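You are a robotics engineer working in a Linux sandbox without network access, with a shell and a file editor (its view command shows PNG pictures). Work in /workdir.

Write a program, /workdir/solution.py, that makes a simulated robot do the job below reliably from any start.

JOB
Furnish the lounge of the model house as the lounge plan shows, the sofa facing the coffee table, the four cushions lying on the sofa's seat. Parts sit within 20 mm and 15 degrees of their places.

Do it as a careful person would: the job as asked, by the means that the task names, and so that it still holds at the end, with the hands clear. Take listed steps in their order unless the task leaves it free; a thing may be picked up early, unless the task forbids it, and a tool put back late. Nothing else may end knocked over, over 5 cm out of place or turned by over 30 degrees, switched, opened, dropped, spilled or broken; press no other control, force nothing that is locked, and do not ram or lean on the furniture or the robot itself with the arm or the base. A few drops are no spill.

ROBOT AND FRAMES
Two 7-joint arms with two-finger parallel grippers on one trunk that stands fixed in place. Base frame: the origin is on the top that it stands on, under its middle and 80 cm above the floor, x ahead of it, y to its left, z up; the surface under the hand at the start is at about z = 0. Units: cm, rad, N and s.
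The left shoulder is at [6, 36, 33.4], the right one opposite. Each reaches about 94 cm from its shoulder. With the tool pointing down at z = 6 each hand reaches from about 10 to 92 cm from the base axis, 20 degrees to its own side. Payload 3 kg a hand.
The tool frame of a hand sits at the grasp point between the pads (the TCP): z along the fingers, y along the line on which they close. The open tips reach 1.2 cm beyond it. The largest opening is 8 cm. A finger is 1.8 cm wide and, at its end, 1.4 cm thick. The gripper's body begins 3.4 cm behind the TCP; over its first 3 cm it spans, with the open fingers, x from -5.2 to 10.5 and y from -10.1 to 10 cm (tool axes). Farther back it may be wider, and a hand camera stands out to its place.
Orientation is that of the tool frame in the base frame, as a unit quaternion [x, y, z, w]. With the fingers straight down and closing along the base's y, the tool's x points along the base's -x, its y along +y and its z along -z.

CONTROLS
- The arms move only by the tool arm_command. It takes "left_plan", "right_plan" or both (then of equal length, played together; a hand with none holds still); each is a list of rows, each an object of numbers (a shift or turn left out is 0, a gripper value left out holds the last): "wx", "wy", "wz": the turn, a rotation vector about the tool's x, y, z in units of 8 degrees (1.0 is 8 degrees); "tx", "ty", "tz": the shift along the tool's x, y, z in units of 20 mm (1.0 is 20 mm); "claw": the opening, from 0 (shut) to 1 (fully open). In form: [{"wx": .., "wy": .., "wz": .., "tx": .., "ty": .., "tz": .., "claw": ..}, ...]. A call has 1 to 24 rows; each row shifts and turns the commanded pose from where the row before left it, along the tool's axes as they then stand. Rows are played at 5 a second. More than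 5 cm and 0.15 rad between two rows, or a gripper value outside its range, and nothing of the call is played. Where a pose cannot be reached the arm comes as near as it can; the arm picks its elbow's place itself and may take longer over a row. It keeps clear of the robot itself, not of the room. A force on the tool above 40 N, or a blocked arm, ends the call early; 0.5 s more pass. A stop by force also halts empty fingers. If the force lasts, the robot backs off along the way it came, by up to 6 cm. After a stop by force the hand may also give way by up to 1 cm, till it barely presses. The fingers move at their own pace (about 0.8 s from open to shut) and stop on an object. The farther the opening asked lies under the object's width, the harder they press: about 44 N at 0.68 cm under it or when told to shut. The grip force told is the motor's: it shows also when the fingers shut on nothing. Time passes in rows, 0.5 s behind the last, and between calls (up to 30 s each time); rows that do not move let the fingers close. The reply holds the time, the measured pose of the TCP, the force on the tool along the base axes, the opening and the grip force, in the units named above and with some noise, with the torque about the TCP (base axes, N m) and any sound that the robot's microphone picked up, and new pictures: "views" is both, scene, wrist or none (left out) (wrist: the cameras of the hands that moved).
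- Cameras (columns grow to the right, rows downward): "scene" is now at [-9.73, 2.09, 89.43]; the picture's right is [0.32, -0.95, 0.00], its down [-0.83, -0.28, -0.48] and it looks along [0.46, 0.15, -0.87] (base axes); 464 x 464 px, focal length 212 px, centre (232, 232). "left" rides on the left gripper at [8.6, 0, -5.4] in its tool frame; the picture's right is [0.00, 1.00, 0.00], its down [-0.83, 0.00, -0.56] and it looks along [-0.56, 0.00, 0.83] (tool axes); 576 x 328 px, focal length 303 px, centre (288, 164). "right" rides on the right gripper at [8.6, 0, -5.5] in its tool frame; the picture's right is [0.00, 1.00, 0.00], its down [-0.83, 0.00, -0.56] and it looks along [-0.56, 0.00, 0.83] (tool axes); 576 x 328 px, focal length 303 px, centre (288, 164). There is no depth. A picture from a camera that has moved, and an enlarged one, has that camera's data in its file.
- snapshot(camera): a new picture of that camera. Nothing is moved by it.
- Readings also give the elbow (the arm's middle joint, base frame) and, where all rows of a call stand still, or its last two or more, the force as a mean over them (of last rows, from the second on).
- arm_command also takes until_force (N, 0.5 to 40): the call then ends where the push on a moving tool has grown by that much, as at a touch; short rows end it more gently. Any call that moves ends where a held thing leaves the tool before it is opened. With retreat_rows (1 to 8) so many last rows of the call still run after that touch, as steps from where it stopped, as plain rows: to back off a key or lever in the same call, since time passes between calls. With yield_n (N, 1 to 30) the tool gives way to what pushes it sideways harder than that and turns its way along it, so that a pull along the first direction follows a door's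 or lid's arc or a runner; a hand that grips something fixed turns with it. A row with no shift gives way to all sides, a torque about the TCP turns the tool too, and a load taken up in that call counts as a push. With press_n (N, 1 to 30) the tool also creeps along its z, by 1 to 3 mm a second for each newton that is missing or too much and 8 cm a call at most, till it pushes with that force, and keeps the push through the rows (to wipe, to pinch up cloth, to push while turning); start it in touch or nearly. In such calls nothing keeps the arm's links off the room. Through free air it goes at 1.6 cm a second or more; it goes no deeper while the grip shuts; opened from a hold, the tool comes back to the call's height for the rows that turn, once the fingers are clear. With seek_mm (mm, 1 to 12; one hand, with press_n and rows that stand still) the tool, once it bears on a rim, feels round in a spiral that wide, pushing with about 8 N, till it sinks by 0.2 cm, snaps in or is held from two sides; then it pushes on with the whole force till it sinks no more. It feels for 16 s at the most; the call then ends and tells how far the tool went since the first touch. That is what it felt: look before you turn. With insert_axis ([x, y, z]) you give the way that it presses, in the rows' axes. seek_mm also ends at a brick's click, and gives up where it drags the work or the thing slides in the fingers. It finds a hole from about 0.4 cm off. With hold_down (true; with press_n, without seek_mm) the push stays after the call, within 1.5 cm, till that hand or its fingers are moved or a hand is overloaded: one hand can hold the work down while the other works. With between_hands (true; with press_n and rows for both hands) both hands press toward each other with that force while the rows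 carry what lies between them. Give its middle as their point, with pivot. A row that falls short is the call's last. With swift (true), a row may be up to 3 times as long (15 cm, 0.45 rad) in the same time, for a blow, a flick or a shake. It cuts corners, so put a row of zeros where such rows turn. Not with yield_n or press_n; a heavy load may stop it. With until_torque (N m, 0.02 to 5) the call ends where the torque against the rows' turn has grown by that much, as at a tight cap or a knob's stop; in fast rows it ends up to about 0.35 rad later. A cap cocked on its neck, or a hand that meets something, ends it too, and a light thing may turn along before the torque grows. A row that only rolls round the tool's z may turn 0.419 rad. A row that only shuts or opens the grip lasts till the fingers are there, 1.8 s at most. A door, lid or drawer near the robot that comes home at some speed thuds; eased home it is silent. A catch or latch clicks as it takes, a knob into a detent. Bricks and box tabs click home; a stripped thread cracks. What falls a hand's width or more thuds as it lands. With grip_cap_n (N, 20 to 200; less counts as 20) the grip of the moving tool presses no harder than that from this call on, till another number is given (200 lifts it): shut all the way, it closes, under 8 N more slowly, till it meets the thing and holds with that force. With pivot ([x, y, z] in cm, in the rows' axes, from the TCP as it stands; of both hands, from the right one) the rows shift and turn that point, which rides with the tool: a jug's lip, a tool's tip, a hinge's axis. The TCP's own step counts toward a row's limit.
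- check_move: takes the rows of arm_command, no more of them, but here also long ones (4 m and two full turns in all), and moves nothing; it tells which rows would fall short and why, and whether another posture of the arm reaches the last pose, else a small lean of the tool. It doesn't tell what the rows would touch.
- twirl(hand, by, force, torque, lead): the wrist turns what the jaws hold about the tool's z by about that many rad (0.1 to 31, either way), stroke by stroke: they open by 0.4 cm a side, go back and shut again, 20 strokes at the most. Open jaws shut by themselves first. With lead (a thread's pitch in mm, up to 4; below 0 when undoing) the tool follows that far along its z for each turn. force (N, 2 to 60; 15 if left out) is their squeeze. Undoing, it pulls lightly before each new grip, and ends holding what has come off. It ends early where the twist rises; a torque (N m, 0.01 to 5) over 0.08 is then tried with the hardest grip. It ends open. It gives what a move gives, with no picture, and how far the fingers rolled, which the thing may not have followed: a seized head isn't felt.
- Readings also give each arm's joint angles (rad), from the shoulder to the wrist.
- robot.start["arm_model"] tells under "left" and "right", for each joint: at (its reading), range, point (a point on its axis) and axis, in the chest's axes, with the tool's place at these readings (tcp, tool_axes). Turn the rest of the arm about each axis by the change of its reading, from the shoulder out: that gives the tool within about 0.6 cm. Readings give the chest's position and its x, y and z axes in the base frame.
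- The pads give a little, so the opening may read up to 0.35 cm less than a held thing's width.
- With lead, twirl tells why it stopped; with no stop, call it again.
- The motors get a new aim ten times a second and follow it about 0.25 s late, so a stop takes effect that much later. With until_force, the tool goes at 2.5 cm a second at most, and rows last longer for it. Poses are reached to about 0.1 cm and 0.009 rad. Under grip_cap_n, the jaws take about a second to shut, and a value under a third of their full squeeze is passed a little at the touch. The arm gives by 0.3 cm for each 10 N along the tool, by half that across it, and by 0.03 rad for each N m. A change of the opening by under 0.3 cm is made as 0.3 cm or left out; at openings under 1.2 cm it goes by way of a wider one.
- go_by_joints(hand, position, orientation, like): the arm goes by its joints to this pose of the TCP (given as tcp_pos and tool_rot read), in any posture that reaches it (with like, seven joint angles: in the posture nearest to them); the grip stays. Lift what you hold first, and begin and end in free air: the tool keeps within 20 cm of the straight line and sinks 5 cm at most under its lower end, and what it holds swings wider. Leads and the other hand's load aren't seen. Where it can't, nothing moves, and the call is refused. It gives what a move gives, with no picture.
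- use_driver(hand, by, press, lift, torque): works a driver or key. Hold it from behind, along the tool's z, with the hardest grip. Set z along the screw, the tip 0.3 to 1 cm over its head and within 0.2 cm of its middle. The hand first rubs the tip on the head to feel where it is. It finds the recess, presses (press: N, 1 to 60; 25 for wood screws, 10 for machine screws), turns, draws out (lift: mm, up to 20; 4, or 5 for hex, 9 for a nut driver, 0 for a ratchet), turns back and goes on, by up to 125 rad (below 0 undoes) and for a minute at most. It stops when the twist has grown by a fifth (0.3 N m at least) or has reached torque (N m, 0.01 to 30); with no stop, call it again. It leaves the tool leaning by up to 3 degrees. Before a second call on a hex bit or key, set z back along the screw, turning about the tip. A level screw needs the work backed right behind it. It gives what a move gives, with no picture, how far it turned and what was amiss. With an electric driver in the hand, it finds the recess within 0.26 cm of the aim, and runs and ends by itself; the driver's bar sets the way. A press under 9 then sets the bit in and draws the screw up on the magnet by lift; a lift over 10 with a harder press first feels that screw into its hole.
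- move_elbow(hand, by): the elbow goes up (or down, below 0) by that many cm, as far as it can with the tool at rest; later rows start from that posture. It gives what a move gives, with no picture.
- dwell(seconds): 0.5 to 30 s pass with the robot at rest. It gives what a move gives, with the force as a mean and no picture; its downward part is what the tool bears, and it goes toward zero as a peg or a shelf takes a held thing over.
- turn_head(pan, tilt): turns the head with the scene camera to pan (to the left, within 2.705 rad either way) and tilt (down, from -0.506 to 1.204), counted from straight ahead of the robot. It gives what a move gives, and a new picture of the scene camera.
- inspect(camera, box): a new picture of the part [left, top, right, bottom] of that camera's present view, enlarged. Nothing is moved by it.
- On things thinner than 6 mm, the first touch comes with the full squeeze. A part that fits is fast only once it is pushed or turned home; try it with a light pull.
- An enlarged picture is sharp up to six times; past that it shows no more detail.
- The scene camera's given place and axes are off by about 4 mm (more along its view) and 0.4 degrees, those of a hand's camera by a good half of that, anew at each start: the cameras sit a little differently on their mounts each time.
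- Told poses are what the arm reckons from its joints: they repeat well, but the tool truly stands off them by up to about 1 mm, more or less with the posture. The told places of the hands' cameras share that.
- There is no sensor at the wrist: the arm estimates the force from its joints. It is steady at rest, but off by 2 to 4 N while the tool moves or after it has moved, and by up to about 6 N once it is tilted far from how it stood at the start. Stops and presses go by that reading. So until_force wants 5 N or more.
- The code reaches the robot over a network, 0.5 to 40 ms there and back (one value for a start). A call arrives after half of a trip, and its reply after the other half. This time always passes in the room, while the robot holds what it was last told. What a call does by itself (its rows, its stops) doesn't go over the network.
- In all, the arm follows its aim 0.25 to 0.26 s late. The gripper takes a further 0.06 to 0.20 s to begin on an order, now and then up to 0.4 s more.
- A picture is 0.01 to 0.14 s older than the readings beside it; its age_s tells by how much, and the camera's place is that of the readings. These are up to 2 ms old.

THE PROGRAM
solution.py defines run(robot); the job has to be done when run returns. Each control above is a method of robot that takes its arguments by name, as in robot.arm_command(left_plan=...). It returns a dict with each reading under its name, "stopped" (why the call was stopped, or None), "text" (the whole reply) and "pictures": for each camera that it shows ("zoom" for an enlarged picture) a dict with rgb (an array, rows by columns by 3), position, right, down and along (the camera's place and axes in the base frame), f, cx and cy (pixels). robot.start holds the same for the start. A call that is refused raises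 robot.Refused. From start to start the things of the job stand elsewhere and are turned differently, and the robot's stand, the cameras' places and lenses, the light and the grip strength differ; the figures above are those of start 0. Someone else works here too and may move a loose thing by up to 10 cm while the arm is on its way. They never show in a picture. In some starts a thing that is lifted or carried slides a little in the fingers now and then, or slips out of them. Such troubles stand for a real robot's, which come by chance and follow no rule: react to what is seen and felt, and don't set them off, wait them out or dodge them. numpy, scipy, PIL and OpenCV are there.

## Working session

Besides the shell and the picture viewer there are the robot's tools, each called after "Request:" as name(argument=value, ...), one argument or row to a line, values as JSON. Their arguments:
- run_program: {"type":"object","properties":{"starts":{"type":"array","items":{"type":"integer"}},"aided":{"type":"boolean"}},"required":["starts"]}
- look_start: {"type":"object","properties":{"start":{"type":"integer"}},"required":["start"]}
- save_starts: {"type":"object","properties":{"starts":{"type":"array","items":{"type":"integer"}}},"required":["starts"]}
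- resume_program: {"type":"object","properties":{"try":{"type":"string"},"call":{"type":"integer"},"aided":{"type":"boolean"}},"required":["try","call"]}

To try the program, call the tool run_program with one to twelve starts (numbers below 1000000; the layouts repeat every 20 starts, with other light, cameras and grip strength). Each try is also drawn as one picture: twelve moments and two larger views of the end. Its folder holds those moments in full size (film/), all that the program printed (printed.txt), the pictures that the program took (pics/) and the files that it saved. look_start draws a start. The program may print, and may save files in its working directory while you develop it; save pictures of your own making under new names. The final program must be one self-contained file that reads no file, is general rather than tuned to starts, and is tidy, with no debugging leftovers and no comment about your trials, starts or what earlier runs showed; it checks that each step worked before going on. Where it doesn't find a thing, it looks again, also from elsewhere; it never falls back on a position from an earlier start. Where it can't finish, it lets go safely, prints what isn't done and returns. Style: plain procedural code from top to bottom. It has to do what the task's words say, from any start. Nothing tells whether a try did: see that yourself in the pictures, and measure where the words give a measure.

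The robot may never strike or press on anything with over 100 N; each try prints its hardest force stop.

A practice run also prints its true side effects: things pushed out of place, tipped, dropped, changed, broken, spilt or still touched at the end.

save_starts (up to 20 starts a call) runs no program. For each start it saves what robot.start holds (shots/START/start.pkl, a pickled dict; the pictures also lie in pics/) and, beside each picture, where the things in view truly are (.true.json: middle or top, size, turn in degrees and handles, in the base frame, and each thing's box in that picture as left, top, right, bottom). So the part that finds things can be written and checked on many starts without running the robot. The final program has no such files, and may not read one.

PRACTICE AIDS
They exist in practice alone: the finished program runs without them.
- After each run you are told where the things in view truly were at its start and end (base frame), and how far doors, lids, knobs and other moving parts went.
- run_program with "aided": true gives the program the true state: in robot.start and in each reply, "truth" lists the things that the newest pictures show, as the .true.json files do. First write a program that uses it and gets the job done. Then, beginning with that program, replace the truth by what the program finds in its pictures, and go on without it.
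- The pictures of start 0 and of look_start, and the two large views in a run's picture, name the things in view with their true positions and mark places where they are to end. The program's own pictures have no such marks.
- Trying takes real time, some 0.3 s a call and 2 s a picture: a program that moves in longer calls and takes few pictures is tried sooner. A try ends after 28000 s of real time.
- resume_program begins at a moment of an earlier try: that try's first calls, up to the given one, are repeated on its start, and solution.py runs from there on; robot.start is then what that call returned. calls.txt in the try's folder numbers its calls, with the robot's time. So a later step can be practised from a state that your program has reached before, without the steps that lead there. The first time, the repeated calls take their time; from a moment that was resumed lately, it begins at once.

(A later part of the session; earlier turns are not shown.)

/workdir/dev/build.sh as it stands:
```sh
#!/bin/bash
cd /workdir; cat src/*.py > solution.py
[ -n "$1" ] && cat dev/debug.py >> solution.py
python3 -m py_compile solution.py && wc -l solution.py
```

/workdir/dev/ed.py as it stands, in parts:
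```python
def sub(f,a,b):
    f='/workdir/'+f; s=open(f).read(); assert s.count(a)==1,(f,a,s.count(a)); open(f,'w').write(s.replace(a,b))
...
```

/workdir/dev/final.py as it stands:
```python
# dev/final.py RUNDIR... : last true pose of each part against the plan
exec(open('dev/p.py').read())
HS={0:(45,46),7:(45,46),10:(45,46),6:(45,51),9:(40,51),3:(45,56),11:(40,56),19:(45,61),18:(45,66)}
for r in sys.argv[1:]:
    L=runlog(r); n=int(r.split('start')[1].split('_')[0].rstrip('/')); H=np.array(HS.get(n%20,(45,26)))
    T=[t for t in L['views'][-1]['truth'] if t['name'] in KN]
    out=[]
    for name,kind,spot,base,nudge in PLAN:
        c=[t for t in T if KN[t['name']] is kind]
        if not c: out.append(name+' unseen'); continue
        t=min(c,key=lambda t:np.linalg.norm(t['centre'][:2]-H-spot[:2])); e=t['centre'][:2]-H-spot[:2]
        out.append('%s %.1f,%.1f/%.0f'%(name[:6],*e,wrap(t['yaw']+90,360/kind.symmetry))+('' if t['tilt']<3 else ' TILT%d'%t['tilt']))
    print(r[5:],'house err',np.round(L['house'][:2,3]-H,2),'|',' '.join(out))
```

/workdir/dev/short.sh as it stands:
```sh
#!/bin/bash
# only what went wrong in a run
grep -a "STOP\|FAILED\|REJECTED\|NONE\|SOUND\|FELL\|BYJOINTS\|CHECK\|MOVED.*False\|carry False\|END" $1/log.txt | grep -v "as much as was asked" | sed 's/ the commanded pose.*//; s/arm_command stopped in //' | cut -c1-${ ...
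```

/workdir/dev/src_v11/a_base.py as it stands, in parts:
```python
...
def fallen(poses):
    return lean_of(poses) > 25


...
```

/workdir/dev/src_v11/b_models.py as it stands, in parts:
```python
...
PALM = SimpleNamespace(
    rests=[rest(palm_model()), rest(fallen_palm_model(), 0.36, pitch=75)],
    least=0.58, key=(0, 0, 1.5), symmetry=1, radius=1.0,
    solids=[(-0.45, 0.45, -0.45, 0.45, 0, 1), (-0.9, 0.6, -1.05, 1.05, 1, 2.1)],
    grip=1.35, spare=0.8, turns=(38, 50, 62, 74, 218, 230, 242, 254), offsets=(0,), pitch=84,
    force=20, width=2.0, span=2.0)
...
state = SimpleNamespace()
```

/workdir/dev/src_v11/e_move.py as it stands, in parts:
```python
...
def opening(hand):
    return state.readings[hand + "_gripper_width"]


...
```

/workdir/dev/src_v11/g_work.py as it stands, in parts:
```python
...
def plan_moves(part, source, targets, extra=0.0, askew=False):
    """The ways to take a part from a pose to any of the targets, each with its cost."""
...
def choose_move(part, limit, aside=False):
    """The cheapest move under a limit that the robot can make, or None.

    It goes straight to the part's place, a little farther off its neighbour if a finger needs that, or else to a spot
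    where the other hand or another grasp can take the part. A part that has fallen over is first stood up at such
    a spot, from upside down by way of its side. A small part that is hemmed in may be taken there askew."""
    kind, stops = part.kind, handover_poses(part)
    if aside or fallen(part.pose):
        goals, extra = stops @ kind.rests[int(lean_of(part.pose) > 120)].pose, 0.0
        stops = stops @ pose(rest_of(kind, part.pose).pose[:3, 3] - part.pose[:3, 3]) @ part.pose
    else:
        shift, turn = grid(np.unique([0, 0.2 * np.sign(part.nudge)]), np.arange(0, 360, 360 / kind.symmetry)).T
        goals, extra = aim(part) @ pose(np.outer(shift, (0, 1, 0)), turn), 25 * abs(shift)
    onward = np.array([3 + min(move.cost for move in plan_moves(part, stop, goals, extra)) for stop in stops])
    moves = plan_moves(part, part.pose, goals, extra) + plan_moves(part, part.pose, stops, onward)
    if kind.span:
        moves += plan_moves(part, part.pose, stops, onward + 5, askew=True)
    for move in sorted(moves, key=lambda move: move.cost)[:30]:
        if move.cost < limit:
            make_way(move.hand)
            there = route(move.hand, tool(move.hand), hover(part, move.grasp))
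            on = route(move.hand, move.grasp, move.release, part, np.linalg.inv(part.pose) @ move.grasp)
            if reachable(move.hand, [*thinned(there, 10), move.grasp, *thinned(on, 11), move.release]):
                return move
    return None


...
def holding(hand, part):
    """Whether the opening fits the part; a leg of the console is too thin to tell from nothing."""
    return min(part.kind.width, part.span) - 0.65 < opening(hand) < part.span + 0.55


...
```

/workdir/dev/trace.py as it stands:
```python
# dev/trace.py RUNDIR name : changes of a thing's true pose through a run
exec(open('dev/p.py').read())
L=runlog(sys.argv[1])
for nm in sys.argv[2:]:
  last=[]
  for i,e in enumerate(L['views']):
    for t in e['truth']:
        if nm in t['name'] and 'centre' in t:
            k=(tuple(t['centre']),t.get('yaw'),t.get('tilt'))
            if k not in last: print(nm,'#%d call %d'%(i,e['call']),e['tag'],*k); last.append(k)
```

```bash
cd /workdir && grep -a "plan palm" runs/0{2[3-9],3[0-9],42}_*/log.txt | grep -a ASKEW | cut -c1-200; for f in $(grep -a -l "plan palm.*ASKEW" runs/0{2[3-9],3[0-9],42}_*/log.txt); do echo $f; grep -a -A14 "plan palm.*ASKEW" $f | grep -a "glance palm\|pick " | cut -c1-120; done
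```

```text
runs/025_start101/log.txt:[408]  plan palm direct/via [250.9, 25.3, 22.9] left ASKEW pick [39.4, 1.5, 2.6] yaw 180 lean 12 drop [30.9, 7.0, 2.6] yaw -90 lean 12
runs/025_start101/log.txt:[440]  plan palm direct/via [250.8, 263.5, 21.7] left ASKEW pick [30.7, 6.7, 2.6] yaw -90 lean 0 drop [46.9, -0.0, 2.6] yaw -0 lean 0
runs/042_start140/log.txt:[382]  plan palm direct/via [253.3, 130.0, 14.5] left ASKEW pick [41.4, 22.6, 2.6] yaw -15 lean 0 drop [32.8, -0.5, 1.4] yaw -150 lean 0
runs/042_start161/log.txt:[338]  plan palm direct/via [9.6, 11.7, 9.3] right ASKEW pick [46.9, -30.8, 1.4] yaw 105 lean 0 drop [44.1, 0.8, 2.6] yaw 143 lean 0
runs/025_start101/log.txt
[408]  plan palm direct/via [250.9, 25.3, 22.9] left ASKEW pick [39.4, 1.5, 2.6] yaw 180 lean 12 drop [30.9, 7.0, 2.6] y
[412]   glance palm #87 0.79 err 0.36,0.04,0.03 yaw 169 lean 75/79 
[417]   pick ok w 2.04
[429]   glance palm #88 0.77 err 0.02,0.40,0.03 yaw 167 lean 75/79 
[440]  plan palm direct/via [250.8, 263.5, 21.7] left ASKEW pick [30.7, 6.7, 2.6] yaw -90 lean 0 drop [46.9, -0.0, 2.6] 
[443]   glance palm #93 0.76 err 0.04,0.15,0.03 yaw 178 lean 75/79 
[448]   pick ok w 2.04
[460]   glance palm #94 0.78 err -0.09,0.03,0.03 yaw 165 lean 75/79 
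runs/042_start140/log.txt
[382]  plan palm direct/via [253.3, 130.0, 14.5] left ASKEW pick [41.4, 22.6, 2.6] yaw -15 lean 0 drop [32.8, -0.5, 1.4]
[385]   glance palm #87 0.79 err -0.08,-0.01,0.03 yaw 176 lean 75/79 
[390]   pick ok w 2.03
[402]   glance palm #88 0.75 err -0.15,0.12,0.03 yaw -179 lean 75/79 
[414]  plan palm direct/via [9.3, 13.4, 14.8] left pick [33.0, -0.7, 1.5] yaw -39 lean 51 drop [40.3, -12.0, 1.6] yaw -0
[417]   glance palm #93 0.87 err -0.03,0.06,0.03 yaw 177 lean 75/79 
[422]   pick ok w 1.88
runs/042_start161/log.txt
[338]  plan palm direct/via [9.6, 11.7, 9.3] right ASKEW pick [46.9, -30.8, 1.4] yaw 105 lean 0 drop [44.1, 0.8, 2.6] ya
[341]   glance palm #74 0.78 err 0.11,0.13,-0.05 yaw 2 lean 0/0 
[346]   pick ok w 1.68
[357]   glance palm #75 0.56 err 0.03,-0.45,0.25 yaw -19 lean 0/69 
[369]  plan palm direct/via [22.7, 12.2, 14.8] right pick [43.6, 0.5, 2.6] yaw 44 lean 9 drop [36.8, -18.1, 1.4] yaw -1 
[372]   glance palm #80 0.76 err -0.03,0.05,-0.17 yaw 70 lean 75/69 
[377]   pick ok w 1.53
```

```bash
cd /workdir && cat dev/show.py dev/ed.py | head -60; sed -n 225,236p runs/042_start140/calls.txt | cut -c1-260; python3 dev/trace.py runs/042_start140 cushion | tail -30; python3 dev/show.py 2 42/140#56 42/140#57 42/140#123 42/140#128
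```

```text
# dev/show.py 15/12#69 ... : white-balanced pictures
exec(open('dev/p.py').read())
ims=[]; C={}
for a in sys.argv[2:]:
    r,i=a.split('#'); r='runs/%03d_start%s'%(int(r.split('/')[0]),r.split('/')[1]); L=C.setdefault(r,None) or runlog(r); C[r]=L; i=int(i)
    lview(L,i); im=np.uint8(np.clip(lpic(L,i)['rgb']*L['gains'][lhand(L,i)],0,255)); im=cv2.resize(im,(576,328)).copy(); cv2.putText(im,a,(4,14),0,.5,(0,0,255),1); ims.append(im)
save('v/a.png',tile(ims,int(sys.argv[1])))
def sub(f,a,b):
    f='/workdir/'+f; s=open(f).read(); assert s.count(a)==1,(f,a,s.count(a)); open(f,'w').write(s.replace(a,b))
def between(f,a,b,new):
    f='/workdir/'+f; s=open(f).read(); i=s.index(a); j=s.index(b,i) if b else len(s); open(f,'w').write(s[:i]+new+s[j:])
A,B,C,D,M,F,G=['src/'+n+'.py' for n in 'a_base b_models c_see d_map e_move f_look g_work'.split()]
225 377.5 s arm_command
226 378.2 s arm_command
227 382.9 s arm_command
228 385.8 s arm_command
229 387.8 s arm_command
230 389.1 s arm_command
231 390.4 s arm_command
232 391.3 s arm_command
233 392.1 s arm_command
234 393.4 s arm_command
235 393.5 s check_move
236 398.9 s arm_command
cushion #0 call 4 calib  (50.0, -13.0, 0.5) 49.0 11
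cushion #2 call 8 calib  (27.7, 6.9, 0.4) -67.0 0
cushion #2 call 8 calib  (37.6, -14.3, 0.4) 25.0 0
cushion #2 call 8 calib  (28.0, 1.9, 0.4) 118.0 0
cushion #45 call 175 glance back grey cushion (45.9, 37.2, 3.7) -179.0 0
cushion #51 call 209 glance front grey cushion (41.7, 36.8, 3.7) -179.0 0
cushion #51 call 209 glance front grey cushion (45.9, 37.1, 3.7) -179.0 0
cushion #57 call 242 scan  (50.8, -13.3, 0.5) 35.0 171
cushion #118 call 529 glance back blue cushion (49.2, 37.1, 3.7) 1.0 0
cushion #124 call 565 scan  (50.8, -13.3, 0.4) 37.0 2
cushion #129 call 593 glance front blue cushion (37.8, 36.8, 3.7) -179.0 0
```

View /workdir/v/a.png

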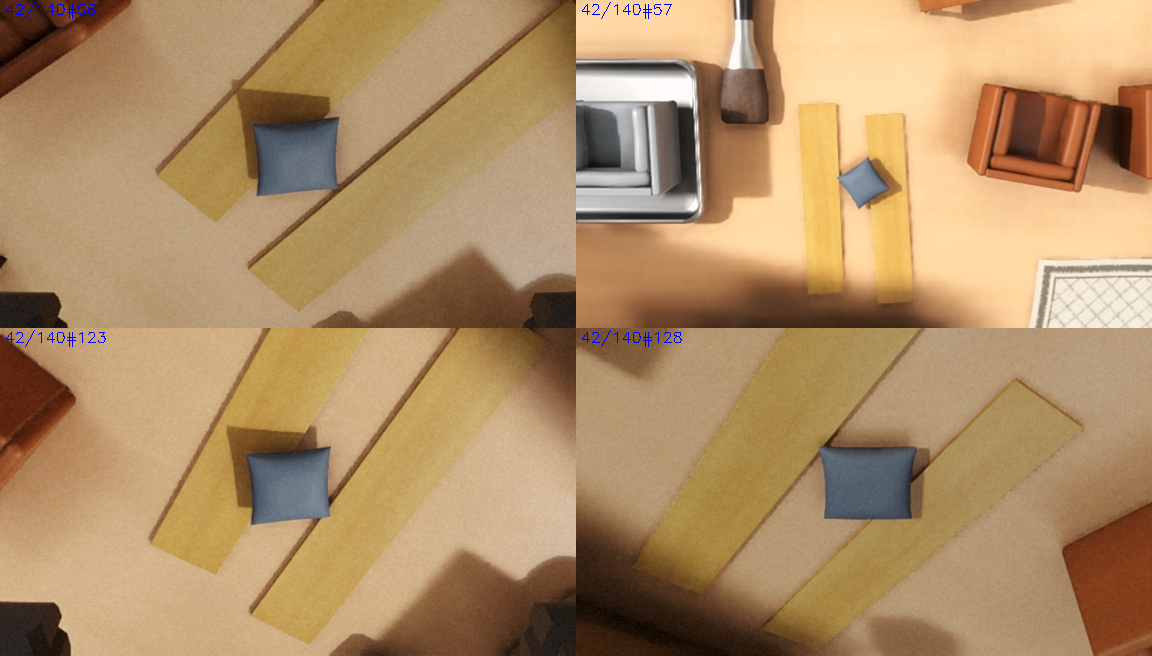

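```bash
cd /workdir && python3 - <<'E'
exec(open('dev/ed.py').read())
sub(G,"""        moves += plan_moves(part, part.pose, stops, onward + 5, askew=True)
""","""        risk = 20 if kind is PALM and not fallen(part.pose) else 5
        moves += plan_moves(part, part.pose, stops, onward + risk, askew=True)
""")
E
dev/build.sh debug
```

```text
1297 solution.py
```

Request:
run_program(
  starts=[172,173,174,175,176,178],
  aided=true,
)

```text
start 172: the program ran to its end; ended at 885 s after 528 calls; force stops 0; side effects: none; picture: runs/043_start172/film.png
truly, at the start (base frame, cm): miniature grey sofa middle [30.0, 28.0, 3.2], turned 0.0 degrees; miniature console table middle [34.5, -13.7, 1.9], turned -85.0 degrees; miniature floor lamp middle [41.7, -32.1, 4.2], turned 156.0 degrees; miniature coffee table middle [39.3, -22.0, 1.1], turned -25.0 degrees; miniature box tree middle [59.7, 16.3, 12.8], turned -90.0 degrees; miniature log middle [58.9, 17.8, 4.7], turned -90.0 degrees; miniature log middle [58.7, 17.0, 4.4], turned -90.0 degrees; model house middle [45.0, 26.0, 20.6], turned -90.0 degrees; miniature log middle [59.0, 18.5, 4.4], turned -90.0 degrees; miniature log middle [58.7, 18.4, 3.5], turned -90.0 degrees; miniature log middle [59.0, 16.5, 3.4], turned -90.0 degrees; miniature log middle [58.9, 19.0, 3.4], turned -90.0 degrees; keep box lid middle [65.6, -35.0, 5.9], turned to -0.0 degrees (shut 0.0, open 105.0); miniature armchair middle [48.0, -24.5, 1.8], turned -10.0 degrees; floor veneer strip middle [52.0, -32.5, 0.1], turned 0.0 degrees; floor veneer strip middle [52.0, -35.7, 0.1], turned 2.0 degrees
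truly, at the end (base frame, cm): miniature grey sofa middle [44.0, 15.7, 3.2], turned -91.0 degrees; miniature cushion middle [37.9, 17.2, 3.7], turned -91.0 degrees; miniature cushion middle [41.8, 17.1, 3.7], turned 89.0 degrees; miniature cushion middle [45.8, 16.9, 3.7], turned 89.0 degrees; miniature cushion middle [49.9, 16.8, 3.7], turned 178.0 degrees; miniature console table middle [43.8, 9.4, 3.1], turned -90.0 degrees; miniature potted palm middle [47.3, 9.4, 6.0], turned -88.0 degrees; miniature floor lamp middle [54.1, 9.2, 5.4], turned -84.0 degrees; miniature coffee table middle [43.9, 24.0, 2.3], turned 90.0 degrees
truly, parts that move: keep box lid turns from 0 (shut) to 105 (open) degrees: -0 at the start, -0 to -0 on the way, -0 at the end; engraver hood turns from 0 (shut) to 135 (open) degrees: -0 at the start, -0 to -0 on the way, -0 at the end; right work clamp turns from 0 (shut) to 90 (open) degrees: 90 at the start, 90 to 90 on the way, 90 at the end; curing box door turns from 0 (shut) to 115 (open) degrees: 0 at the start, 0 to 0 on the way, 0 at the end; miniature lamp switch slides from 0 (shut) to 4 (open) mm: 0 at the start, 0 to 0 on the way, -0 at the end
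The lounge is furnished as the plan shows.

start 173: the program ran to its end; ended at 750 s after 461 calls; force stops 0; side effects: none; picture: runs/043_start173/film.png
truly, at the start (base frame, cm): miniature grey sofa middle [30.0, 28.0, 3.2], turned 0.0 degrees; miniature console table middle [37.1, -14.1, 1.9], turned -99.0 degrees; miniature floor lamp middle [27.5, -17.4, 4.2], turned -121.0 degrees; miniature coffee table middle [40.2, -24.2, 1.1], turned -92.0 degrees; model house middle [45.0, 26.0, 20.6], turned -90.0 degrees; keep box lid middle [65.5, -35.0, 5.9], turned to -0.0 degrees (shut 0.0, open 105.0); wooden keep box middle [66.0, -35.0, 2.8], turned -90.0 degrees; miniature armchair middle [48.0, -24.5, 1.8], turned -10.0 degrees; floor veneer strip middle [51.2, -31.4, 0.1], turned -3.0 degrees; floor veneer strip middle [52.0, -35.7, 0.1], turned 2.0 degrees; miniature rug middle [62.4, -18.8, 0.1], its own corners [[55.4, -13.4, 0.1], [55.3, -23.2, 0.1], [69.2, -24.0, 0.1], [69.3, -14.2, 0.1]], 100% lying open; miniature armchair middle [47.5, -16.5, 1.8], turned 5.0 degrees; resin armchair print middle [48.5, -46.1, 2.2], turned 0.0 degrees; sanding block middle [66.0, -48.5, 1.5], turned 0.0 degrees; soft dusting brush middle [37.5, -39.6, 0.5], turned -1.0 degrees; steel drip tray middle [48.5, -49.6, 0.6], turned -90.0 degrees
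truly, at the end (base frame, cm): miniature grey sofa middle [44.0, 15.9, 3.2], turned -90.0 degrees; miniature cushion middle [38.0, 17.2, 3.7], turned 180.0 degrees; miniature cushion middle [41.9, 17.1, 3.7], turned 90.0 degrees; miniature cushion middle [45.8, 17.3, 3.7], turned -90.0 degrees; miniature cushion middle [49.6, 17.2, 3.7], turned -91.0 degrees; miniature console table middle [43.6, 9.6, 3.1], turned -90.0 degrees; miniature potted palm middle [47.2, 9.5, 6.0], turned -94.0 degrees; miniature floor lamp middle [54.2, 9.2, 5.4], turned -91.0 degrees; miniature coffee table middle [44.1, 24.2, 2.3], turned -90.0 degrees
truly, parts that move: keep box lid turns from 0 (shut) to 105 (open) degrees: -0 at the start, -0 to -0 on the way, -0 at the end; engraver hood turns from 0 (shut) to 135 (open) degrees: -0 at the start, -0 to -0 on the way, -0 at the end; right work clamp turns from 0 (shut) to 90 (open) degrees: 90 at the start, 90 to 90 on the way, 90 at the end; curing box door turns from 0 (shut) to 115 (open) degrees: 0 at the start, 0 to 0 on the way, 0 at the end; miniature lamp switch slides from 0 (shut) to 4 (open) mm: 0 at the start, 0 to 0 on the way, 0 at the end
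The lounge is furnished as the plan shows.

start 174: the program ran to its end; ended at 820 s after 508 calls; force stops 0; side effects: none; picture: runs/043_start174/film.png
truly, at the start (base frame, cm): miniature grey sofa middle [30.0, 28.0, 3.2], turned 0.0 degrees; miniature console table middle [35.4, -14.5, 1.9], turned -74.0 degrees; miniature potted palm middle [38.4, -29.3, 1.1], turned -14.0 degrees; miniature floor lamp middle [24.5, -26.7, 4.2], turned -151.0 degrees; miniature coffee table middle [36.0, -21.5, 1.1], turned -93.0 degrees; miniature box tree middle [59.7, 16.3, 12.8], turned -90.0 degrees; model house middle [45.0, 26.0, 20.6], turned -90.0 degrees; miniature log middle [58.9, 17.8, 4.7], turned -90.0 degrees; miniature log middle [58.7, 17.0, 4.4], turned -90.0 degrees; miniature log middle [59.0, 18.5, 4.4], turned -90.0 degrees; miniature log middle [58.7, 18.4, 3.5], turned -90.0 degrees; miniature log middle [59.0, 16.5, 3.4], turned -90.0 degrees; miniature log middle [58.9, 19.0, 3.4], turned -90.0 degrees; miniature armchair middle [48.0, -24.5, 1.8], turned -10.0 degrees; soft dusting brush middle [37.5, -39.6, 0.5], turned -1.0 degrees; resin armchair print middle [48.5, -46.1, 2.2], turned 0.0 degrees
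truly, at the end (base frame, cm): miniature grey sofa middle [44.1, 15.7, 3.2], turned -90.0 degrees; miniature cushion middle [38.3, 17.2, 3.7], turned 180.0 degrees; miniature cushion middle [46.1, 17.2, 3.7], turned 0.0 degrees; miniature cushion middle [42.2, 17.2, 3.7], turned 1.0 degrees; miniature cushion middle [50.0, 16.9, 3.7], turned 0.0 degrees; miniature console table middle [44.2, 9.4, 3.1], turned -90.0 degrees; miniature potted palm middle [47.6, 9.5, 6.0], turned -93.0 degrees; miniature floor lamp middle [54.2, 9.3, 5.4], turned -93.0 degrees; miniature coffee table middle [44.0, 24.3, 2.3], turned -90.0 degrees
truly, parts that move: keep box lid turns from 0 (shut) to 105 (open) degrees: -0 at the start, -0 to -0 on the way, -0 at the end; engraver hood turns from 0 (shut) to 135 (open) degrees: -0 at the start, -0 to -0 on the way, -0 at the end; right work clamp turns from 0 (shut) to 90 (open) degrees: 90 at the start, 90 to 90 on the way, 90 at the end; curing box door turns from 0 (shut) to 115 (open) degrees: 0 at the start, 0 to 0 on the way, 0 at the end; miniature lamp switch slides from 0 (shut) to 4 (open) mm: 0 at the start, 0 to 0 on the way, 0 at the end
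The lounge is furnished as the plan shows.

start 175: the program ran to its end; ended at 868 s after 525 calls; force stops 0; side effects: none; picture: runs/043_start175/film.png
truly, at the start (base frame, cm): miniature grey sofa middle [30.0, 28.0, 3.2], turned 0.0 degrees; miniature console table middle [32.7, -15.8, 1.9], turned -89.0 degrees; miniature floor lamp middle [45.7, -31.7, 4.2], turned 35.0 degrees; miniature coffee table middle [38.9, -21.8, 1.1], turned -91.0 degrees; miniature box tree middle [59.7, 16.3, 12.8], turned -90.0 degrees; keep box lid middle [65.6, -35.0, 5.9], turned to -0.0 degrees (shut 0.0, open 105.0); curing box door middle [51.0, -69.6, 15.2], turned to 0.0 degrees (shut 0.0, open 115.0); resin armchair print middle [48.5, -46.1, 2.2], turned 0.0 degrees; miniature log middle [58.7, 17.0, 4.4], turned -90.0 degrees; miniature log middle [58.9, 17.8, 4.7], turned -90.0 degrees; model house middle [45.0, 26.0, 20.6], turned -90.0 degrees; miniature log middle [59.0, 18.5, 4.4], turned -90.0 degrees; sanding block middle [66.0, -48.5, 1.5], turned 0.0 degrees; resin footstool print middle [48.5, -53.6, 1.5], turned 0.0 degrees; wooden keep box middle [66.0, -35.0, 2.8], turned -90.0 degrees; floor veneer strip middle [52.0, -35.7, 0.1], turned 2.0 degrees
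truly, at the end (base frame, cm): miniature grey sofa middle [44.0, 15.7, 3.2], turned -90.0 degrees; miniature cushion middle [37.8, 17.1, 3.7], turned 90.0 degrees; miniature cushion middle [45.8, 17.1, 3.7], turned -90.0 degrees; miniature cushion middle [41.8, 17.0, 3.7], turned -180.0 degrees; miniature cushion middle [49.5, 17.0, 3.7], turned 0.0 degrees; miniature console table middle [43.9, 9.3, 3.1], turned 90.0 degrees; miniature potted palm middle [47.3, 9.4, 6.0], turned -92.0 degrees; miniature floor lamp middle [54.2, 9.3, 5.4], turned -90.0 degrees; miniature coffee table middle [43.9, 24.1, 2.3], turned -90.0 degrees
truly, parts that move: keep box lid turns from 0 (shut) to 105 (open) degrees: -0 at the start, -0 to -0 on the way, -0 at the end; curing box door turns from 0 (shut) to 115 (open) degrees: 0 at the start, 0 to 0 on the way, 0 at the end; engraver hood turns from 0 (shut) to 135 (open) degrees: -0 at the start, -0 to -0 on the way, -0 at the end; right work clamp turns from 0 (shut) to 90 (open) degrees: 90 at the start, 90 to 90 on the way, 90 at the end; miniature lamp switch slides from 0 (shut) to 4 (open) mm: -0 at the start, -0 to -0 on the way, 0 at the end
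The lounge is furnished as the plan shows.

start 176: the program ran to its end; ended at 986 s after 639 calls; force stops 0; side effects: none; picture: runs/043_start176/film.png
truly, at the start (base frame, cm): miniature grey sofa middle [30.0, 28.0, 3.2], turned 0.0 degrees; miniature console table middle [36.6, -15.0, 1.9], turned -89.0 degrees; miniature floor lamp middle [41.5, -33.1, 4.2], turned 6.0 degrees; miniature coffee table middle [38.7, -22.4, 1.1], turned 17.0 degrees; miniature box tree middle [59.7, 16.3, 12.8], turned -90.0 degrees; keep box lid middle [65.6, -35.0, 5.9], turned to -0.0 degrees (shut 0.0, open 105.0); model house middle [45.0, 26.0, 20.6], turned -90.0 degrees; miniature log middle [58.9, 17.8, 4.7], turned -90.0 degrees; miniature log middle [58.7, 17.0, 4.4], turned -90.0 degrees; miniature log middle [59.0, 18.5, 4.4], turned -90.0 degrees; resin armchair print middle [48.5, -46.1, 2.2], turned 0.0 degrees; miniature log middle [58.7, 18.4, 3.5], turned -90.0 degrees; wooden keep box middle [66.0, -35.0, 2.8], turned -90.0 degrees; miniature log middle [59.0, 16.5, 3.4], turned -90.0 degrees; floor veneer strip middle [52.0, -35.7, 0.1], turned 2.0 degrees; miniature log middle [58.9, 19.0, 3.4], turned -90.0 degrees
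truly, at the end (base frame, cm): miniature grey sofa middle [44.1, 15.6, 3.2], turned -90.0 degrees; miniature cushion middle [38.3, 16.8, 3.7], turned 1.0 degrees; miniature cushion middle [46.0, 16.8, 3.7], turned 90.0 degrees; miniature cushion middle [42.0, 16.8, 3.7], turned -93.0 degrees; miniature cushion middle [49.8, 16.9, 3.7], turned -90.0 degrees; miniature console table middle [43.9, 9.3, 3.1], turned -90.0 degrees; miniature potted palm middle [47.6, 9.4, 6.0], turned -93.0 degrees; miniature floor lamp middle [54.1, 9.0, 5.4], turned -91.0 degrees; miniature coffee table middle [43.8, 24.0, 2.3], turned 90.0 degrees
truly, parts that move: keep box lid turns from 0 (shut) to 105 (open) degrees: -0 at the start, -0 to -0 on the way, -0 at the end; curing box door turns from 0 (shut) to 115 (open) degrees: 0 at the start, 0 to 0 on the way, 0 at the end; engraver hood turns from 0 (shut) to 135 (open) degrees: -0 at the start, -0 to -0 on the way, -0 at the end; right work clamp turns from 0 (shut) to 90 (open) degrees: 90 at the start, 90 to 90 on the way, 90 at the end; miniature lamp switch slides from 0 (shut) to 4 (open) mm: 0 at the start, 0 to 0 on the way, 0 at the end
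The lounge is furnished as the plan shows.

start 178: the program ran to its end; ended at 858 s after 501 calls; force stops 0; side effects: none; picture: runs/043_start178/film.png
truly, at the start (base frame, cm): miniature grey sofa middle [30.0, 68.0, 3.2], turned 0.0 degrees; miniature console table middle [35.8, 24.7, 1.9], turned -85.0 degrees; miniature floor lamp middle [46.4, 9.5, 4.2], turned -177.0 degrees; miniature coffee table middle [33.3, 18.5, 1.1], turned -89.0 degrees; miniature box tree middle [59.7, 56.3, 12.8], turned -90.0 degrees; model house middle [45.0, 66.0, 20.6], turned -90.0 degrees; miniature log middle [58.9, 57.8, 4.7], turned -90.0 degrees; miniature log middle [58.7, 57.0, 4.4], turned -90.0 degrees; miniature log middle [59.0, 58.5, 4.4], turned -90.0 degrees; miniature log middle [58.7, 58.4, 3.5], turned -90.0 degrees; miniature log middle [59.0, 56.5, 3.4], turned -90.0 degrees; miniature log middle [58.9, 59.0, 3.4], turned -90.0 degrees; keep box lid middle [65.6, 5.0, 5.9], turned to -0.0 degrees (shut 0.0, open 105.0); miniature armchair middle [48.0, 15.5, 1.8], turned -10.0 degrees; floor veneer strip middle [52.9, 8.2, 0.1], turned 3.0 degrees; floor veneer strip middle [52.0, 4.3, 0.1], turned 2.0 degrees
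truly, at the end (base frame, cm): miniature grey sofa middle [44.0, 55.9, 3.2], turned -90.0 degrees; miniature cushion middle [37.9, 57.3, 3.7], turned 91.0 degrees; miniature cushion middle [45.5, 57.3, 3.7], turned 0.0 degrees; miniature cushion middle [41.8, 57.2, 3.7], turned 1.0 degrees; miniature cushion middle [49.5, 57.5, 3.7], turned 1.0 degrees; miniature console table middle [43.9, 49.7, 3.1], turned 90.0 degrees; miniature potted palm middle [47.4, 49.9, 6.0], turned -89.0 degrees; miniature floor lamp middle [54.2, 49.3, 5.4], turned -89.0 degrees; miniature coffee table middle [43.9, 64.2, 2.3], turned 90.0 degrees
truly, parts that move: keep box lid turns from 0 (shut) to 105 (open) degrees: -0 at the start, -0 to -0 on the way, -0 at the end; miniature lamp switch slides from 0 (shut) to 4 (open) mm: 0 at the start, 0 to 0 on the way, 0 at the end; curing box door turns from 0 (shut) to 115 (open) degrees: 0 at the start, 0 to 0 on the way, 0 at the end
The lounge is furnished as the plan shows.
```

```bash
cd /workdir; for d in runs/043_*; do echo == $d; dev/short.sh $d; done; python3 dev/final.py runs/043_*; python3 dev/jumps.py runs/043_*
```

```text
== runs/043_start172
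[147]    CHECK left_plan 4 rows (row 4: the arm would meet the other arm; short by 9.8 cm and 0.0 rad; another posture of the arm reaches the 
[162]  plan back blue cushion direct/via [18.1, 20.6, 23.3] NONE
[232]    BYJOINTS left [31.97, 62.24, 59.71] [-2.463, 0.934, 2.438, 1.822, -0.613, 2.035, 0.428]
[327]    STOP row 20 (left hand): the held thing left the tool;
[327]   carry False w 0.0 at [46.3, 3.9, 7.8]
[332] MOVED console False t=634 clock 586
[410] HOUSE CHECK 0.82 [44.96, 25.92, 0.0] -0.13 was [44.91, 25.82, 0.0] -0.1
[423]    CHECK left_plan 4 rows (row 4: the arm would meet the other arm; short by 9.4 cm and 0.0 rad; another posture of the arm reaches the 
[439]    CHECK left_plan 21 rows (row 9: the arm would meet the robot's body; short by 5.5 cm and 0.0 rad; another posture of the arm reaches t
[440]    CHECK left_plan 18 rows (row 9: the arm would meet the robot's body; short by 5.5 cm and 0.0 rad; another posture of the arm reaches t
[459] MOVED back blue cushion False t=814 clock 773
[464]    BYJOINTS left [32.0, 62.03, 60.02] [-2.478, 0.922, 2.447, 1.819, -0.604, 2.03, 0.421]
[510] HOUSE CHECK 0.95 [44.86, 25.87, 0.0] -0.1 was [44.91, 25.82, 0.0] -0.1
[528] END t=914 cpu=128 rss=321
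== runs/043_start173
[142]  plan back blue cushion direct/via [21.2, 15.2, 16.8] NONE
[181]    BYJOINTS left [32.11, 61.85, 60.24] [-1.264, -0.539, 0.311, 1.864, 0.159, 1.794, -0.435]
[362] HOUSE CHECK 0.95 [45.04, 26.0, 0.0] 0.02 was [45.02, 26.02, 0.0] -0.15
[403] MOVED back blue cushion False t=748 clock 672
[445] HOUSE CHECK 0.94 [45.05, 26.02, 0.0] -0.01 was [45.02, 26.02, 0.0] -0.15
[461] END t=829 cpu=130 rss=299
== runs/043_start174
[ 96] MOVED lamp False t=268 clock 163
[180]  plan back blue cushion direct/via [14.8, 18.0, 21.1] NONE
[353]    STOP row 6 (left hand): the held thing left the tool;
[353]   carry False w 0.97 at [39.7, -12.8, 7.2]
[358] MOVED console False t=657 clock 597
[435] HOUSE CHECK 0.93 [44.88, 25.99, 0.0] -0.04 was [44.9, 26.03, 0.0] 0.1
[492] HOUSE CHECK 0.88 [44.87, 26.08, 0.0] 0.07 was [44.9, 26.03, 0.0] 0.1
[508] END t=878 cpu=124 rss=287
== runs/043_start175
[257]    BYJOINTS left [31.84, 61.76, 60.12] [-2.464, 0.937, 2.454, 1.822, -0.613, 2.04, 0.442]
[318]    STOP row 16 (left hand): the held thing left the tool;
[318]   carry False w 2.58 at [44.0, -1.3, 7.2]
[323] MOVED coffee table False t=612 clock 565
[437] HOUSE CHECK 0.85 [45.01, 25.9, 0.0] 0.03 was [44.9, 25.92, 0.0] 0.06
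[507] HOUSE CHECK 0.89 [44.88, 26.04, 0.0] 0.1 was [44.9, 25.92, 0.0] 0.06
[525] END t=912 cpu=125 rss=361
== runs/043_start176
[ 12]    BYJOINTS left [32.05, 61.88, 60.14] [0.634, -0.892, -0.691, 1.815, -0.585, 2.021, 0.401]
[182]    CHECK left_plan 4 rows (row 4: the arm would meet the other arm; short by 3.6 cm and 0.0 rad; no clear posture reaches the last pose 
[229]  plan front grey cushion direct/via [18.2, 21.8, 19.2] NONE
[239]  plan front blue cushion direct/via [11.5, 14.5, 17.5] NONE
[272]   pick FAILED w 7.96
[272] MOVED coffee table False t=525 clock 466
[368]    BYJOINTS left [31.86, 62.09, 60.0] [-2.501, 0.902, 2.443, 1.815, -0.586, 2.026, 0.41]
[412] HOUSE CHECK 0.94 [44.85, 25.93, 0.0] 0.16 was [44.8, 25.84, 0.0] 0.2
[458]    BYJOINTS left [31.74, 61.75, 60.2] [-2.485, 0.925, 2.459, 1.824, -0.602, 2.032, 0.428]
[486]    STOP row 24 (left hand): the held thing left the tool;
[486]   carry False w 1.36 at [38.3, 16.8, 7.9]
[489]   carry False w 0.0 at [38.0, -18.3, 2.9]
[494] MOVED front blue cushion False t=865 clock 832
[623] HOUSE CHECK 0.94 [44.84, 25.91, 0.0] 0.12 was [44.8, 25.84, 0.0] 0.2
[639] END t=1007 cpu=148 rss=330
== runs/043_start178
[162] MOVED back blue cushion False t=375 clock 279
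[214]  plan back grey cushion direct/via [28.0, 16.5, 19.8] NONE
[353]    BYJOINTS left [32.06, 61.97, 60.03] [1.424, 0.661, -2.588, 1.861, 0.342, 1.845, -0.648]
[395] HOUSE CHECK 0.92 [44.85, 66.2, 0.0] 0.15 was [44.94, 66.16, 0.0] 0.06
[439] MOVED back grey cushion False t=818 clock 764
[485] HOUSE CHECK 0.92 [44.81, 66.18, 0.0] 0.23 was [44.94, 66.16, 0.0] 0.06
[501] END t=909 cpu=129 rss=312
043_start172 house err [-0.09 -0.18] | lamp -0.1,0.0/6 sofa 0.0,0.2/-1 back b 0.1,0.6/-2 back g -0.2,0.7/-1 front  -0.2,0.9/-1 front  -0.3,1.0/-1 coffee -0.1,-0.2/0 consol -0.2,-1.1/0 palm -0.2,-1.0/2
043_start173 house err [0.02 0.02] | lamp -0.0,0.0/-1 sofa 0.0,0.4/0 back b -0.2,1.0/-1 back g -0.2,1.1/0 front  -0.1,0.9/0 front  -0.2,1.0/0 coffee 0.1,-0.0/0 consol -0.4,-0.8/0 palm -0.3,-0.9/-4
043_start174 house err [-0.1   0.03] | lamp -0.0,0.1/-3 sofa 0.1,0.2/0 back b 0.2,0.7/0 back g 0.1,1.0/0 front  0.2,1.0/1 front  0.1,1.0/0 coffee 0.0,0.1/0 consol 0.2,-1.1/0 palm 0.1,-0.9/-3
043_start175 house err [-0.1  -0.08] | lamp -0.0,0.1/0 sofa 0.0,0.2/0 back b -0.3,0.8/0 back g -0.2,0.9/0 front  -0.2,0.8/0 front  -0.4,0.9/0 coffee -0.1,-0.1/0 consol -0.1,-1.1/0 palm -0.2,-1.0/-2
043_start176 house err [-0.2  -0.16] | lamp -0.1,-0.2/-1 sofa 0.1,0.1/0 back b -0.0,0.7/0 back g 0.0,0.6/0 front  0.0,0.6/-3 front  0.1,0.6/1 TILT180 coffee -0.2,-0.2/0 consol -0.1,-1.1/0 palm 0.1,-1.0/-3
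043_start178 house err [-0.06  0.16] | lamp -0.0,0.1/1 sofa 0.0,0.4/0 back b -0.3,1.3/1 back g -0.5,1.1/0 front  -0.2,1.0/1 front  -0.3,1.1/1 coffee -0.1,0.0/0 consol -0.1,-0.7/0 palm -0.1,-0.5/1
043_start172 
043_start173 
043_start174 
043_start175 
043_start176 coffee c261-280 [ 38.7 -22.4   1.1]->[ 38.6 -28.9   1.1] dyaw 0 tilt 0
043_start178 
```

```bash
cd /workdir && awk -F'[][]' '$2+0>=470' runs/043_start176/log.txt | cut -c1-210 | head -70; python3 dev/trace.py runs/043_start176 cushion | tail -12
```

```text
[474]  plan front blue cushion direct/via [4.8, 8.3, 11.4] left pick [26.4, -15.8, 1.4] yaw -105 lean 12 drop [38.2, 16.8, 4.7] yaw 0 lean 12
[478]   glance front blue cushion #105 0.92 err 0.07,0.02,0.00 yaw 1 lean 0/0 
[482]   lower stop 0.01 F [2.2, -1.6, -1.6]
[483]   pick ok w 1.94
[486]    STOP arm_command stopped in row 24 (left hand): the held thing left the tool; the commanded pose is now the measured one w [1.36, 8.0]
[486]   carry False w 1.36 at [38.3, 16.8, 7.9]
[489]   carry False w 0.0 at [38.0, -18.3, 2.9]
[494] MOVED front blue cushion False t=865 clock 832
[504]  scan [37.9, -18.2, 2.1] 2.0 0 views [106, 107, 108, 109]
[504]    search cushion 
[504]    search PERCHED cushion 
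[514]  scan [37.9, -18.2, 2.1] 1 0 views [110, 111, 112, 113]
[514]    search cushion 0.42; 0.36; 0.32; 0.30; 0.24; 0.23
[528]  scan [37.9, -18.2, 2.1] 1 90 views [114, 115, 116, 117]
[528]    search cushion 0.38; 0.34; 0.33; 0.29; 0.22; 0.20
[538]  scan [57.0, -27.1, 0.0] 1 0 views [118, 119, 120, 121]
[538]    search cushion 0.42; 0.42; 0.42; 0.42; 0.41; 0.39
[548]  scan [46.0, -23.2, 0.0] 1 0 views [122, 123, 124, 125]
[548]    search cushion 0.42; 0.38; 0.38; 0.35; 0.35; 0.35
[558]  scan [35.0, -23.2, 0.0] 1 0 views [126, 127, 128, 129]
[558]    search cushion 0.42; 0.38; 0.37; 0.36; 0.35; 0.33
[568]  scan [24.0, -23.2, 0.0] 1 0 views [130, 131, 132, 133]
[568]    search cushion 0.37; 0.37; 0.36; 0.34; 0.34; 0.34
[581]  scan [36.8, 15.8, 1.2] 1 0 views [134, 135, 136, 137]
[581]    search cushion 0.80 err -0.07,-0.17,-0.00 yaw 0 lean 0/180 tint 0.18; 0.69 err -0.42,-0.06,0.81 yaw -0 lean 0/0 tint 0.02; 0.68 err -0.42,-0.10,0.80 yaw -2 lean 0/0 tint 0.02; 0.67 err -0.56,-0.08,0.80
[591]  scan [38.1, 16.7, 3.9] 2.0 30 views [138, 139, 140, 141]
[591]    search cushion 0.78 err 0.01,-0.28,-0.00 yaw 0 lean 0/180 tint 0.21; 0.62 err -0.46,-0.35,0.81 yaw 0 lean 0/0 tint 0.02; 0.58 err -3.79,-0.03,2.45 yaw 42 lean 90/180 tint -0.03; 0.54 err -1.06,0.39,0.6
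[592]  plan front blue cushion direct/via [19.5, 21.3, 32.3] left pick [38.5, 17.0, 4.8] yaw -130 lean 24 drop [37.7, 16.8, 4.8] yaw 0 lean 24
[596]   glance front blue cushion #142 0.80 err 0.11,-0.03,-0.00 yaw 0 lean 0/180 
[600]    STOP arm_command stopped in row 11 (left hand): the force on the tool changed by as much as was asked; the commanded pose now lies on the row's line, as far along as the tool got w [2.9, 8.0]
[600]   lower stop 0.15 F [-0.2, -0.9, 0.0]
[601]   pick ok w 1.94
[604]   carry True w 1.94 at [37.8, 16.9, 8.1]
[607]   lower stop 0.07 F [-0.3, -2.5, -1.5]
[613]   glance front blue cushion #143 0.76 err 0.02,0.01,-0.00 yaw 0 lean 0/180 
[613] MOVED front blue cushion True t=984 clock 961
[623]  scan [33.9, 1.8, 1.2] 1 0 views [144, 145, 146, 147]
[623] HOUSE CHECK 0.94 [44.84, 25.91, 0.0] 0.12 was [44.8, 25.84, 0.0] 0.2
[633]  scan [44.8, 15.8, 3.0] 1.4 90 views [148, 149, 150, 151]
[633]    search floor lamp 0.82 err 0.03,-0.18,-0.05 yaw 1 lean 1/0; 0.37
[633]    search grey sofa 0.84 err -0.09,-0.23,-0.05 yaw 0 lean 0/0; 0.68
[633]    search cushion 0.77 err -0.05,-0.29,-0.00 yaw -0 lean 0/0 tint 0.22; 0.54 err -0.52,0.75,0.65 yaw -17 lean 90/0 tint 0.20; 0.50; 0.48; 0.39; 0.38
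[633]    search cushion 0.80 err 0.03,-0.24,-0.00 yaw -0 lean 0/0 tint 0.02; 0.54 err -0.28,0.83,0.65 yaw -15 lean 90/0 tint 0.04; 0.50; 0.47; 0.36; 0.35
[633]    search cushion 0.78 err -0.00,-0.21,-0.00 yaw -0 lean 0/0 tint 0.02; 0.55 err 0.29,0.87,0.65 yaw 17 lean 90/0 tint 0.04; 0.55 err 0.29,0.87,0.65 yaw 17 lean 90/0 tint 0.04; 0.55 err 0.29,0.87,0.65 yaw 
[633]    search cushion 0.75 err -0.02,-0.24,-0.00 yaw -0 lean 0/180 tint 0.22; 0.54 err -0.29,0.86,0.65 yaw -17 lean 90/180 tint 0.20; 0.53 err 0.19,0.85,0.65 yaw 16 lean 90/180 tint 0.21; 0.52 err -0.61,0.86,
[633]    search coffee table 0.85 err 0.01,-0.23,-0.05 yaw 1 lean 0/0; 0.42
[633]    search console table 0.67 err -0.03,-0.17,-0.05 yaw 0 lean 0/0; 0.36
[633]    search potted palm 0.79 err 0.04,-0.16,-0.05 yaw -5 lean 0/0; 0.41
[639] END t=1007 cpu=148 rss=330
cushion #2 call 8 calib  (26.4, -15.7, 0.4) -106.0 0
cushion #2 call 8 calib  (19.5, -23.2, 0.4) -61.0 0
cushion #2 call 8 calib  (19.3, -16.5, 0.4) -120.0 0
cushion #12 call 36 scan  (21.6, -29.7, 0.4) -82.0 0
cushion #41 call 175 glance back blue cushion (49.8, 16.9, 3.7) -90.0 0
cushion #47 call 219 glance back grey cushion (46.0, 16.8, 3.7) 90.0 0
cushion #100 call 454 glance front grey cushion (42.0, 16.7, 3.7) -89.0 0
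cushion #106 call 498 scan  (38.2, 16.9, 3.7) -130.0 180
cushion #143 call 613 glance front blue cushion (38.3, 16.8, 3.7) 1.0 180
cushion #143 call 613 glance front blue cushion (42.0, 16.8, 3.7) -93.0 0
```

```bash
cd /workdir && grep -a -c "left the tool" runs/0{23,25,33,39,42,43}_*/log.txt | sed 's/runs.//; s/.log.txt//' | tr '\n' ' '; echo; for r in 172:320:345 174:345:372 175:312:335; do IFS=: read n a b <<<$r; echo == $n; awk -F'[][]' -v a=$a -v b=$b '$2+0>=a && $2+0<=b' runs/043_start$n/log.txt | cut -c1-200; done
```

```text
023_start10:0 023_start17:0 023_start6:0 023_start9:0 025_start101:0 025_start103:0 025_start107:0 025_start111:0 025_start118:0 025_start119:0 033_start120:0 033_start123:1 033_start126:0 033_start127:0 033_start129:0 033_start131:0 033_start135:0 033_start136:0 033_start137:0 033_start138:0 033_start139:0 033_start141:0 039_start142:0 039_start143:1 039_start146:0 039_start147:0 039_start149:0 039_start151:0 042_start140:2 042_start150:0 042_start157:0 042_start159:0 042_start161:0 042_start171:0 043_start172:1 043_start173:0 043_start174:1 043_start175:1 043_start176:1 043_start178:0 
== 172
[324]   lower stop -0.01 F [0.2, -1.1, 0.5]
[325]   pick ok w 2.33
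[327]    STOP arm_command stopped in row 20 (left hand): the held thing left the tool; the commanded pose is now the measured one w [0.0, 8.0]
[327]   carry False w 0.0 at [46.3, 3.9, 7.8]
[332] MOVED console False t=634 clock 586
[343]  scan [42.8, 3.9, 5.0] 1.4 0 views [69, 70, 71, 72]
[343]    search console table 0.79 err -0.12,-0.05,-0.05 yaw -1 lean 0/0; 0.42
[344]  plan console direct/via [2.8, 5.8] left pick [43.2, 1.2, 4.8] yaw 3 lean 0 drop [43.7, 9.4, 4.8] yaw -0 lean 0
== 174
[345]   glance console #74 0.94 err -0.07,0.01,-0.05 yaw -0 lean 0/0 
[350]   lower stop 0.09 F [-2.2, 1.6, 0.7]
[351]   pick ok w 2.3
[353]    STOP arm_command stopped in row 6 (left hand): the held thing left the tool; the commanded pose is now the measured one w [0.97, 8.0]
[353]   carry False w 0.97 at [39.7, -12.8, 7.2]
[358] MOVED console False t=657 clock 597
[369]  scan [34.9, -13.6, 5.0] 1.4 0 views [75, 76, 77, 78]
[369]    search console table 0.95 err -0.13,0.16,-0.05 yaw -0 lean 0/0; 0.56
[370]  plan console direct/via [4.3, 7.3] left pick [37.9, -15.6, 3.6] yaw 5 lean 0 drop [46.1, 9.4, 4.8] yaw -0 lean 0
== 175
[315]   lower stop -0.01 F [0.7, -2.4, 3.0]
[316]   pick ok w 3.75
[318]    STOP arm_command stopped in row 16 (left hand): the held thing left the tool; the commanded pose is now the measured one w [2.58, 8.01]
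[318]   carry False w 2.58 at [44.0, -1.3, 7.2]
[323] MOVED coffee table False t=612 clock 565
[333]  scan [42.0, -1.2, 5.0] 2.0 0 views [65, 66, 67, 68]
[333]    search coffee table 0.84 err 0.11,-0.08,-0.05 yaw 0 lean 0/0; 0.45
```

```bash
cd /workdir && python3 - <<'E'
exec(open('dev/ed.py').read())
sub(G,'''    """Whether the opening fits the part; a leg of the console is too thin to tell from nothing."""
    return min(part.kind.width, part.span) - 0.65 < opening(hand) < part.span + 0.55
''','''    """Whether no loss was felt and the opening fits the part; a leg of the console is too thin to tell from nothing."""
    lost = "left the tool" in (state.readings["stopped"] or "")
    return not lost and min(part.kind.width, part.span) - 0.65 < opening(hand) < part.span + 0.55
''')
E
dev/build.sh debug; rm -rf dev/src_v12; cp -r src dev/src_v12; awk 'length>120' src/*.py
```

```text
1298 solution.py
```

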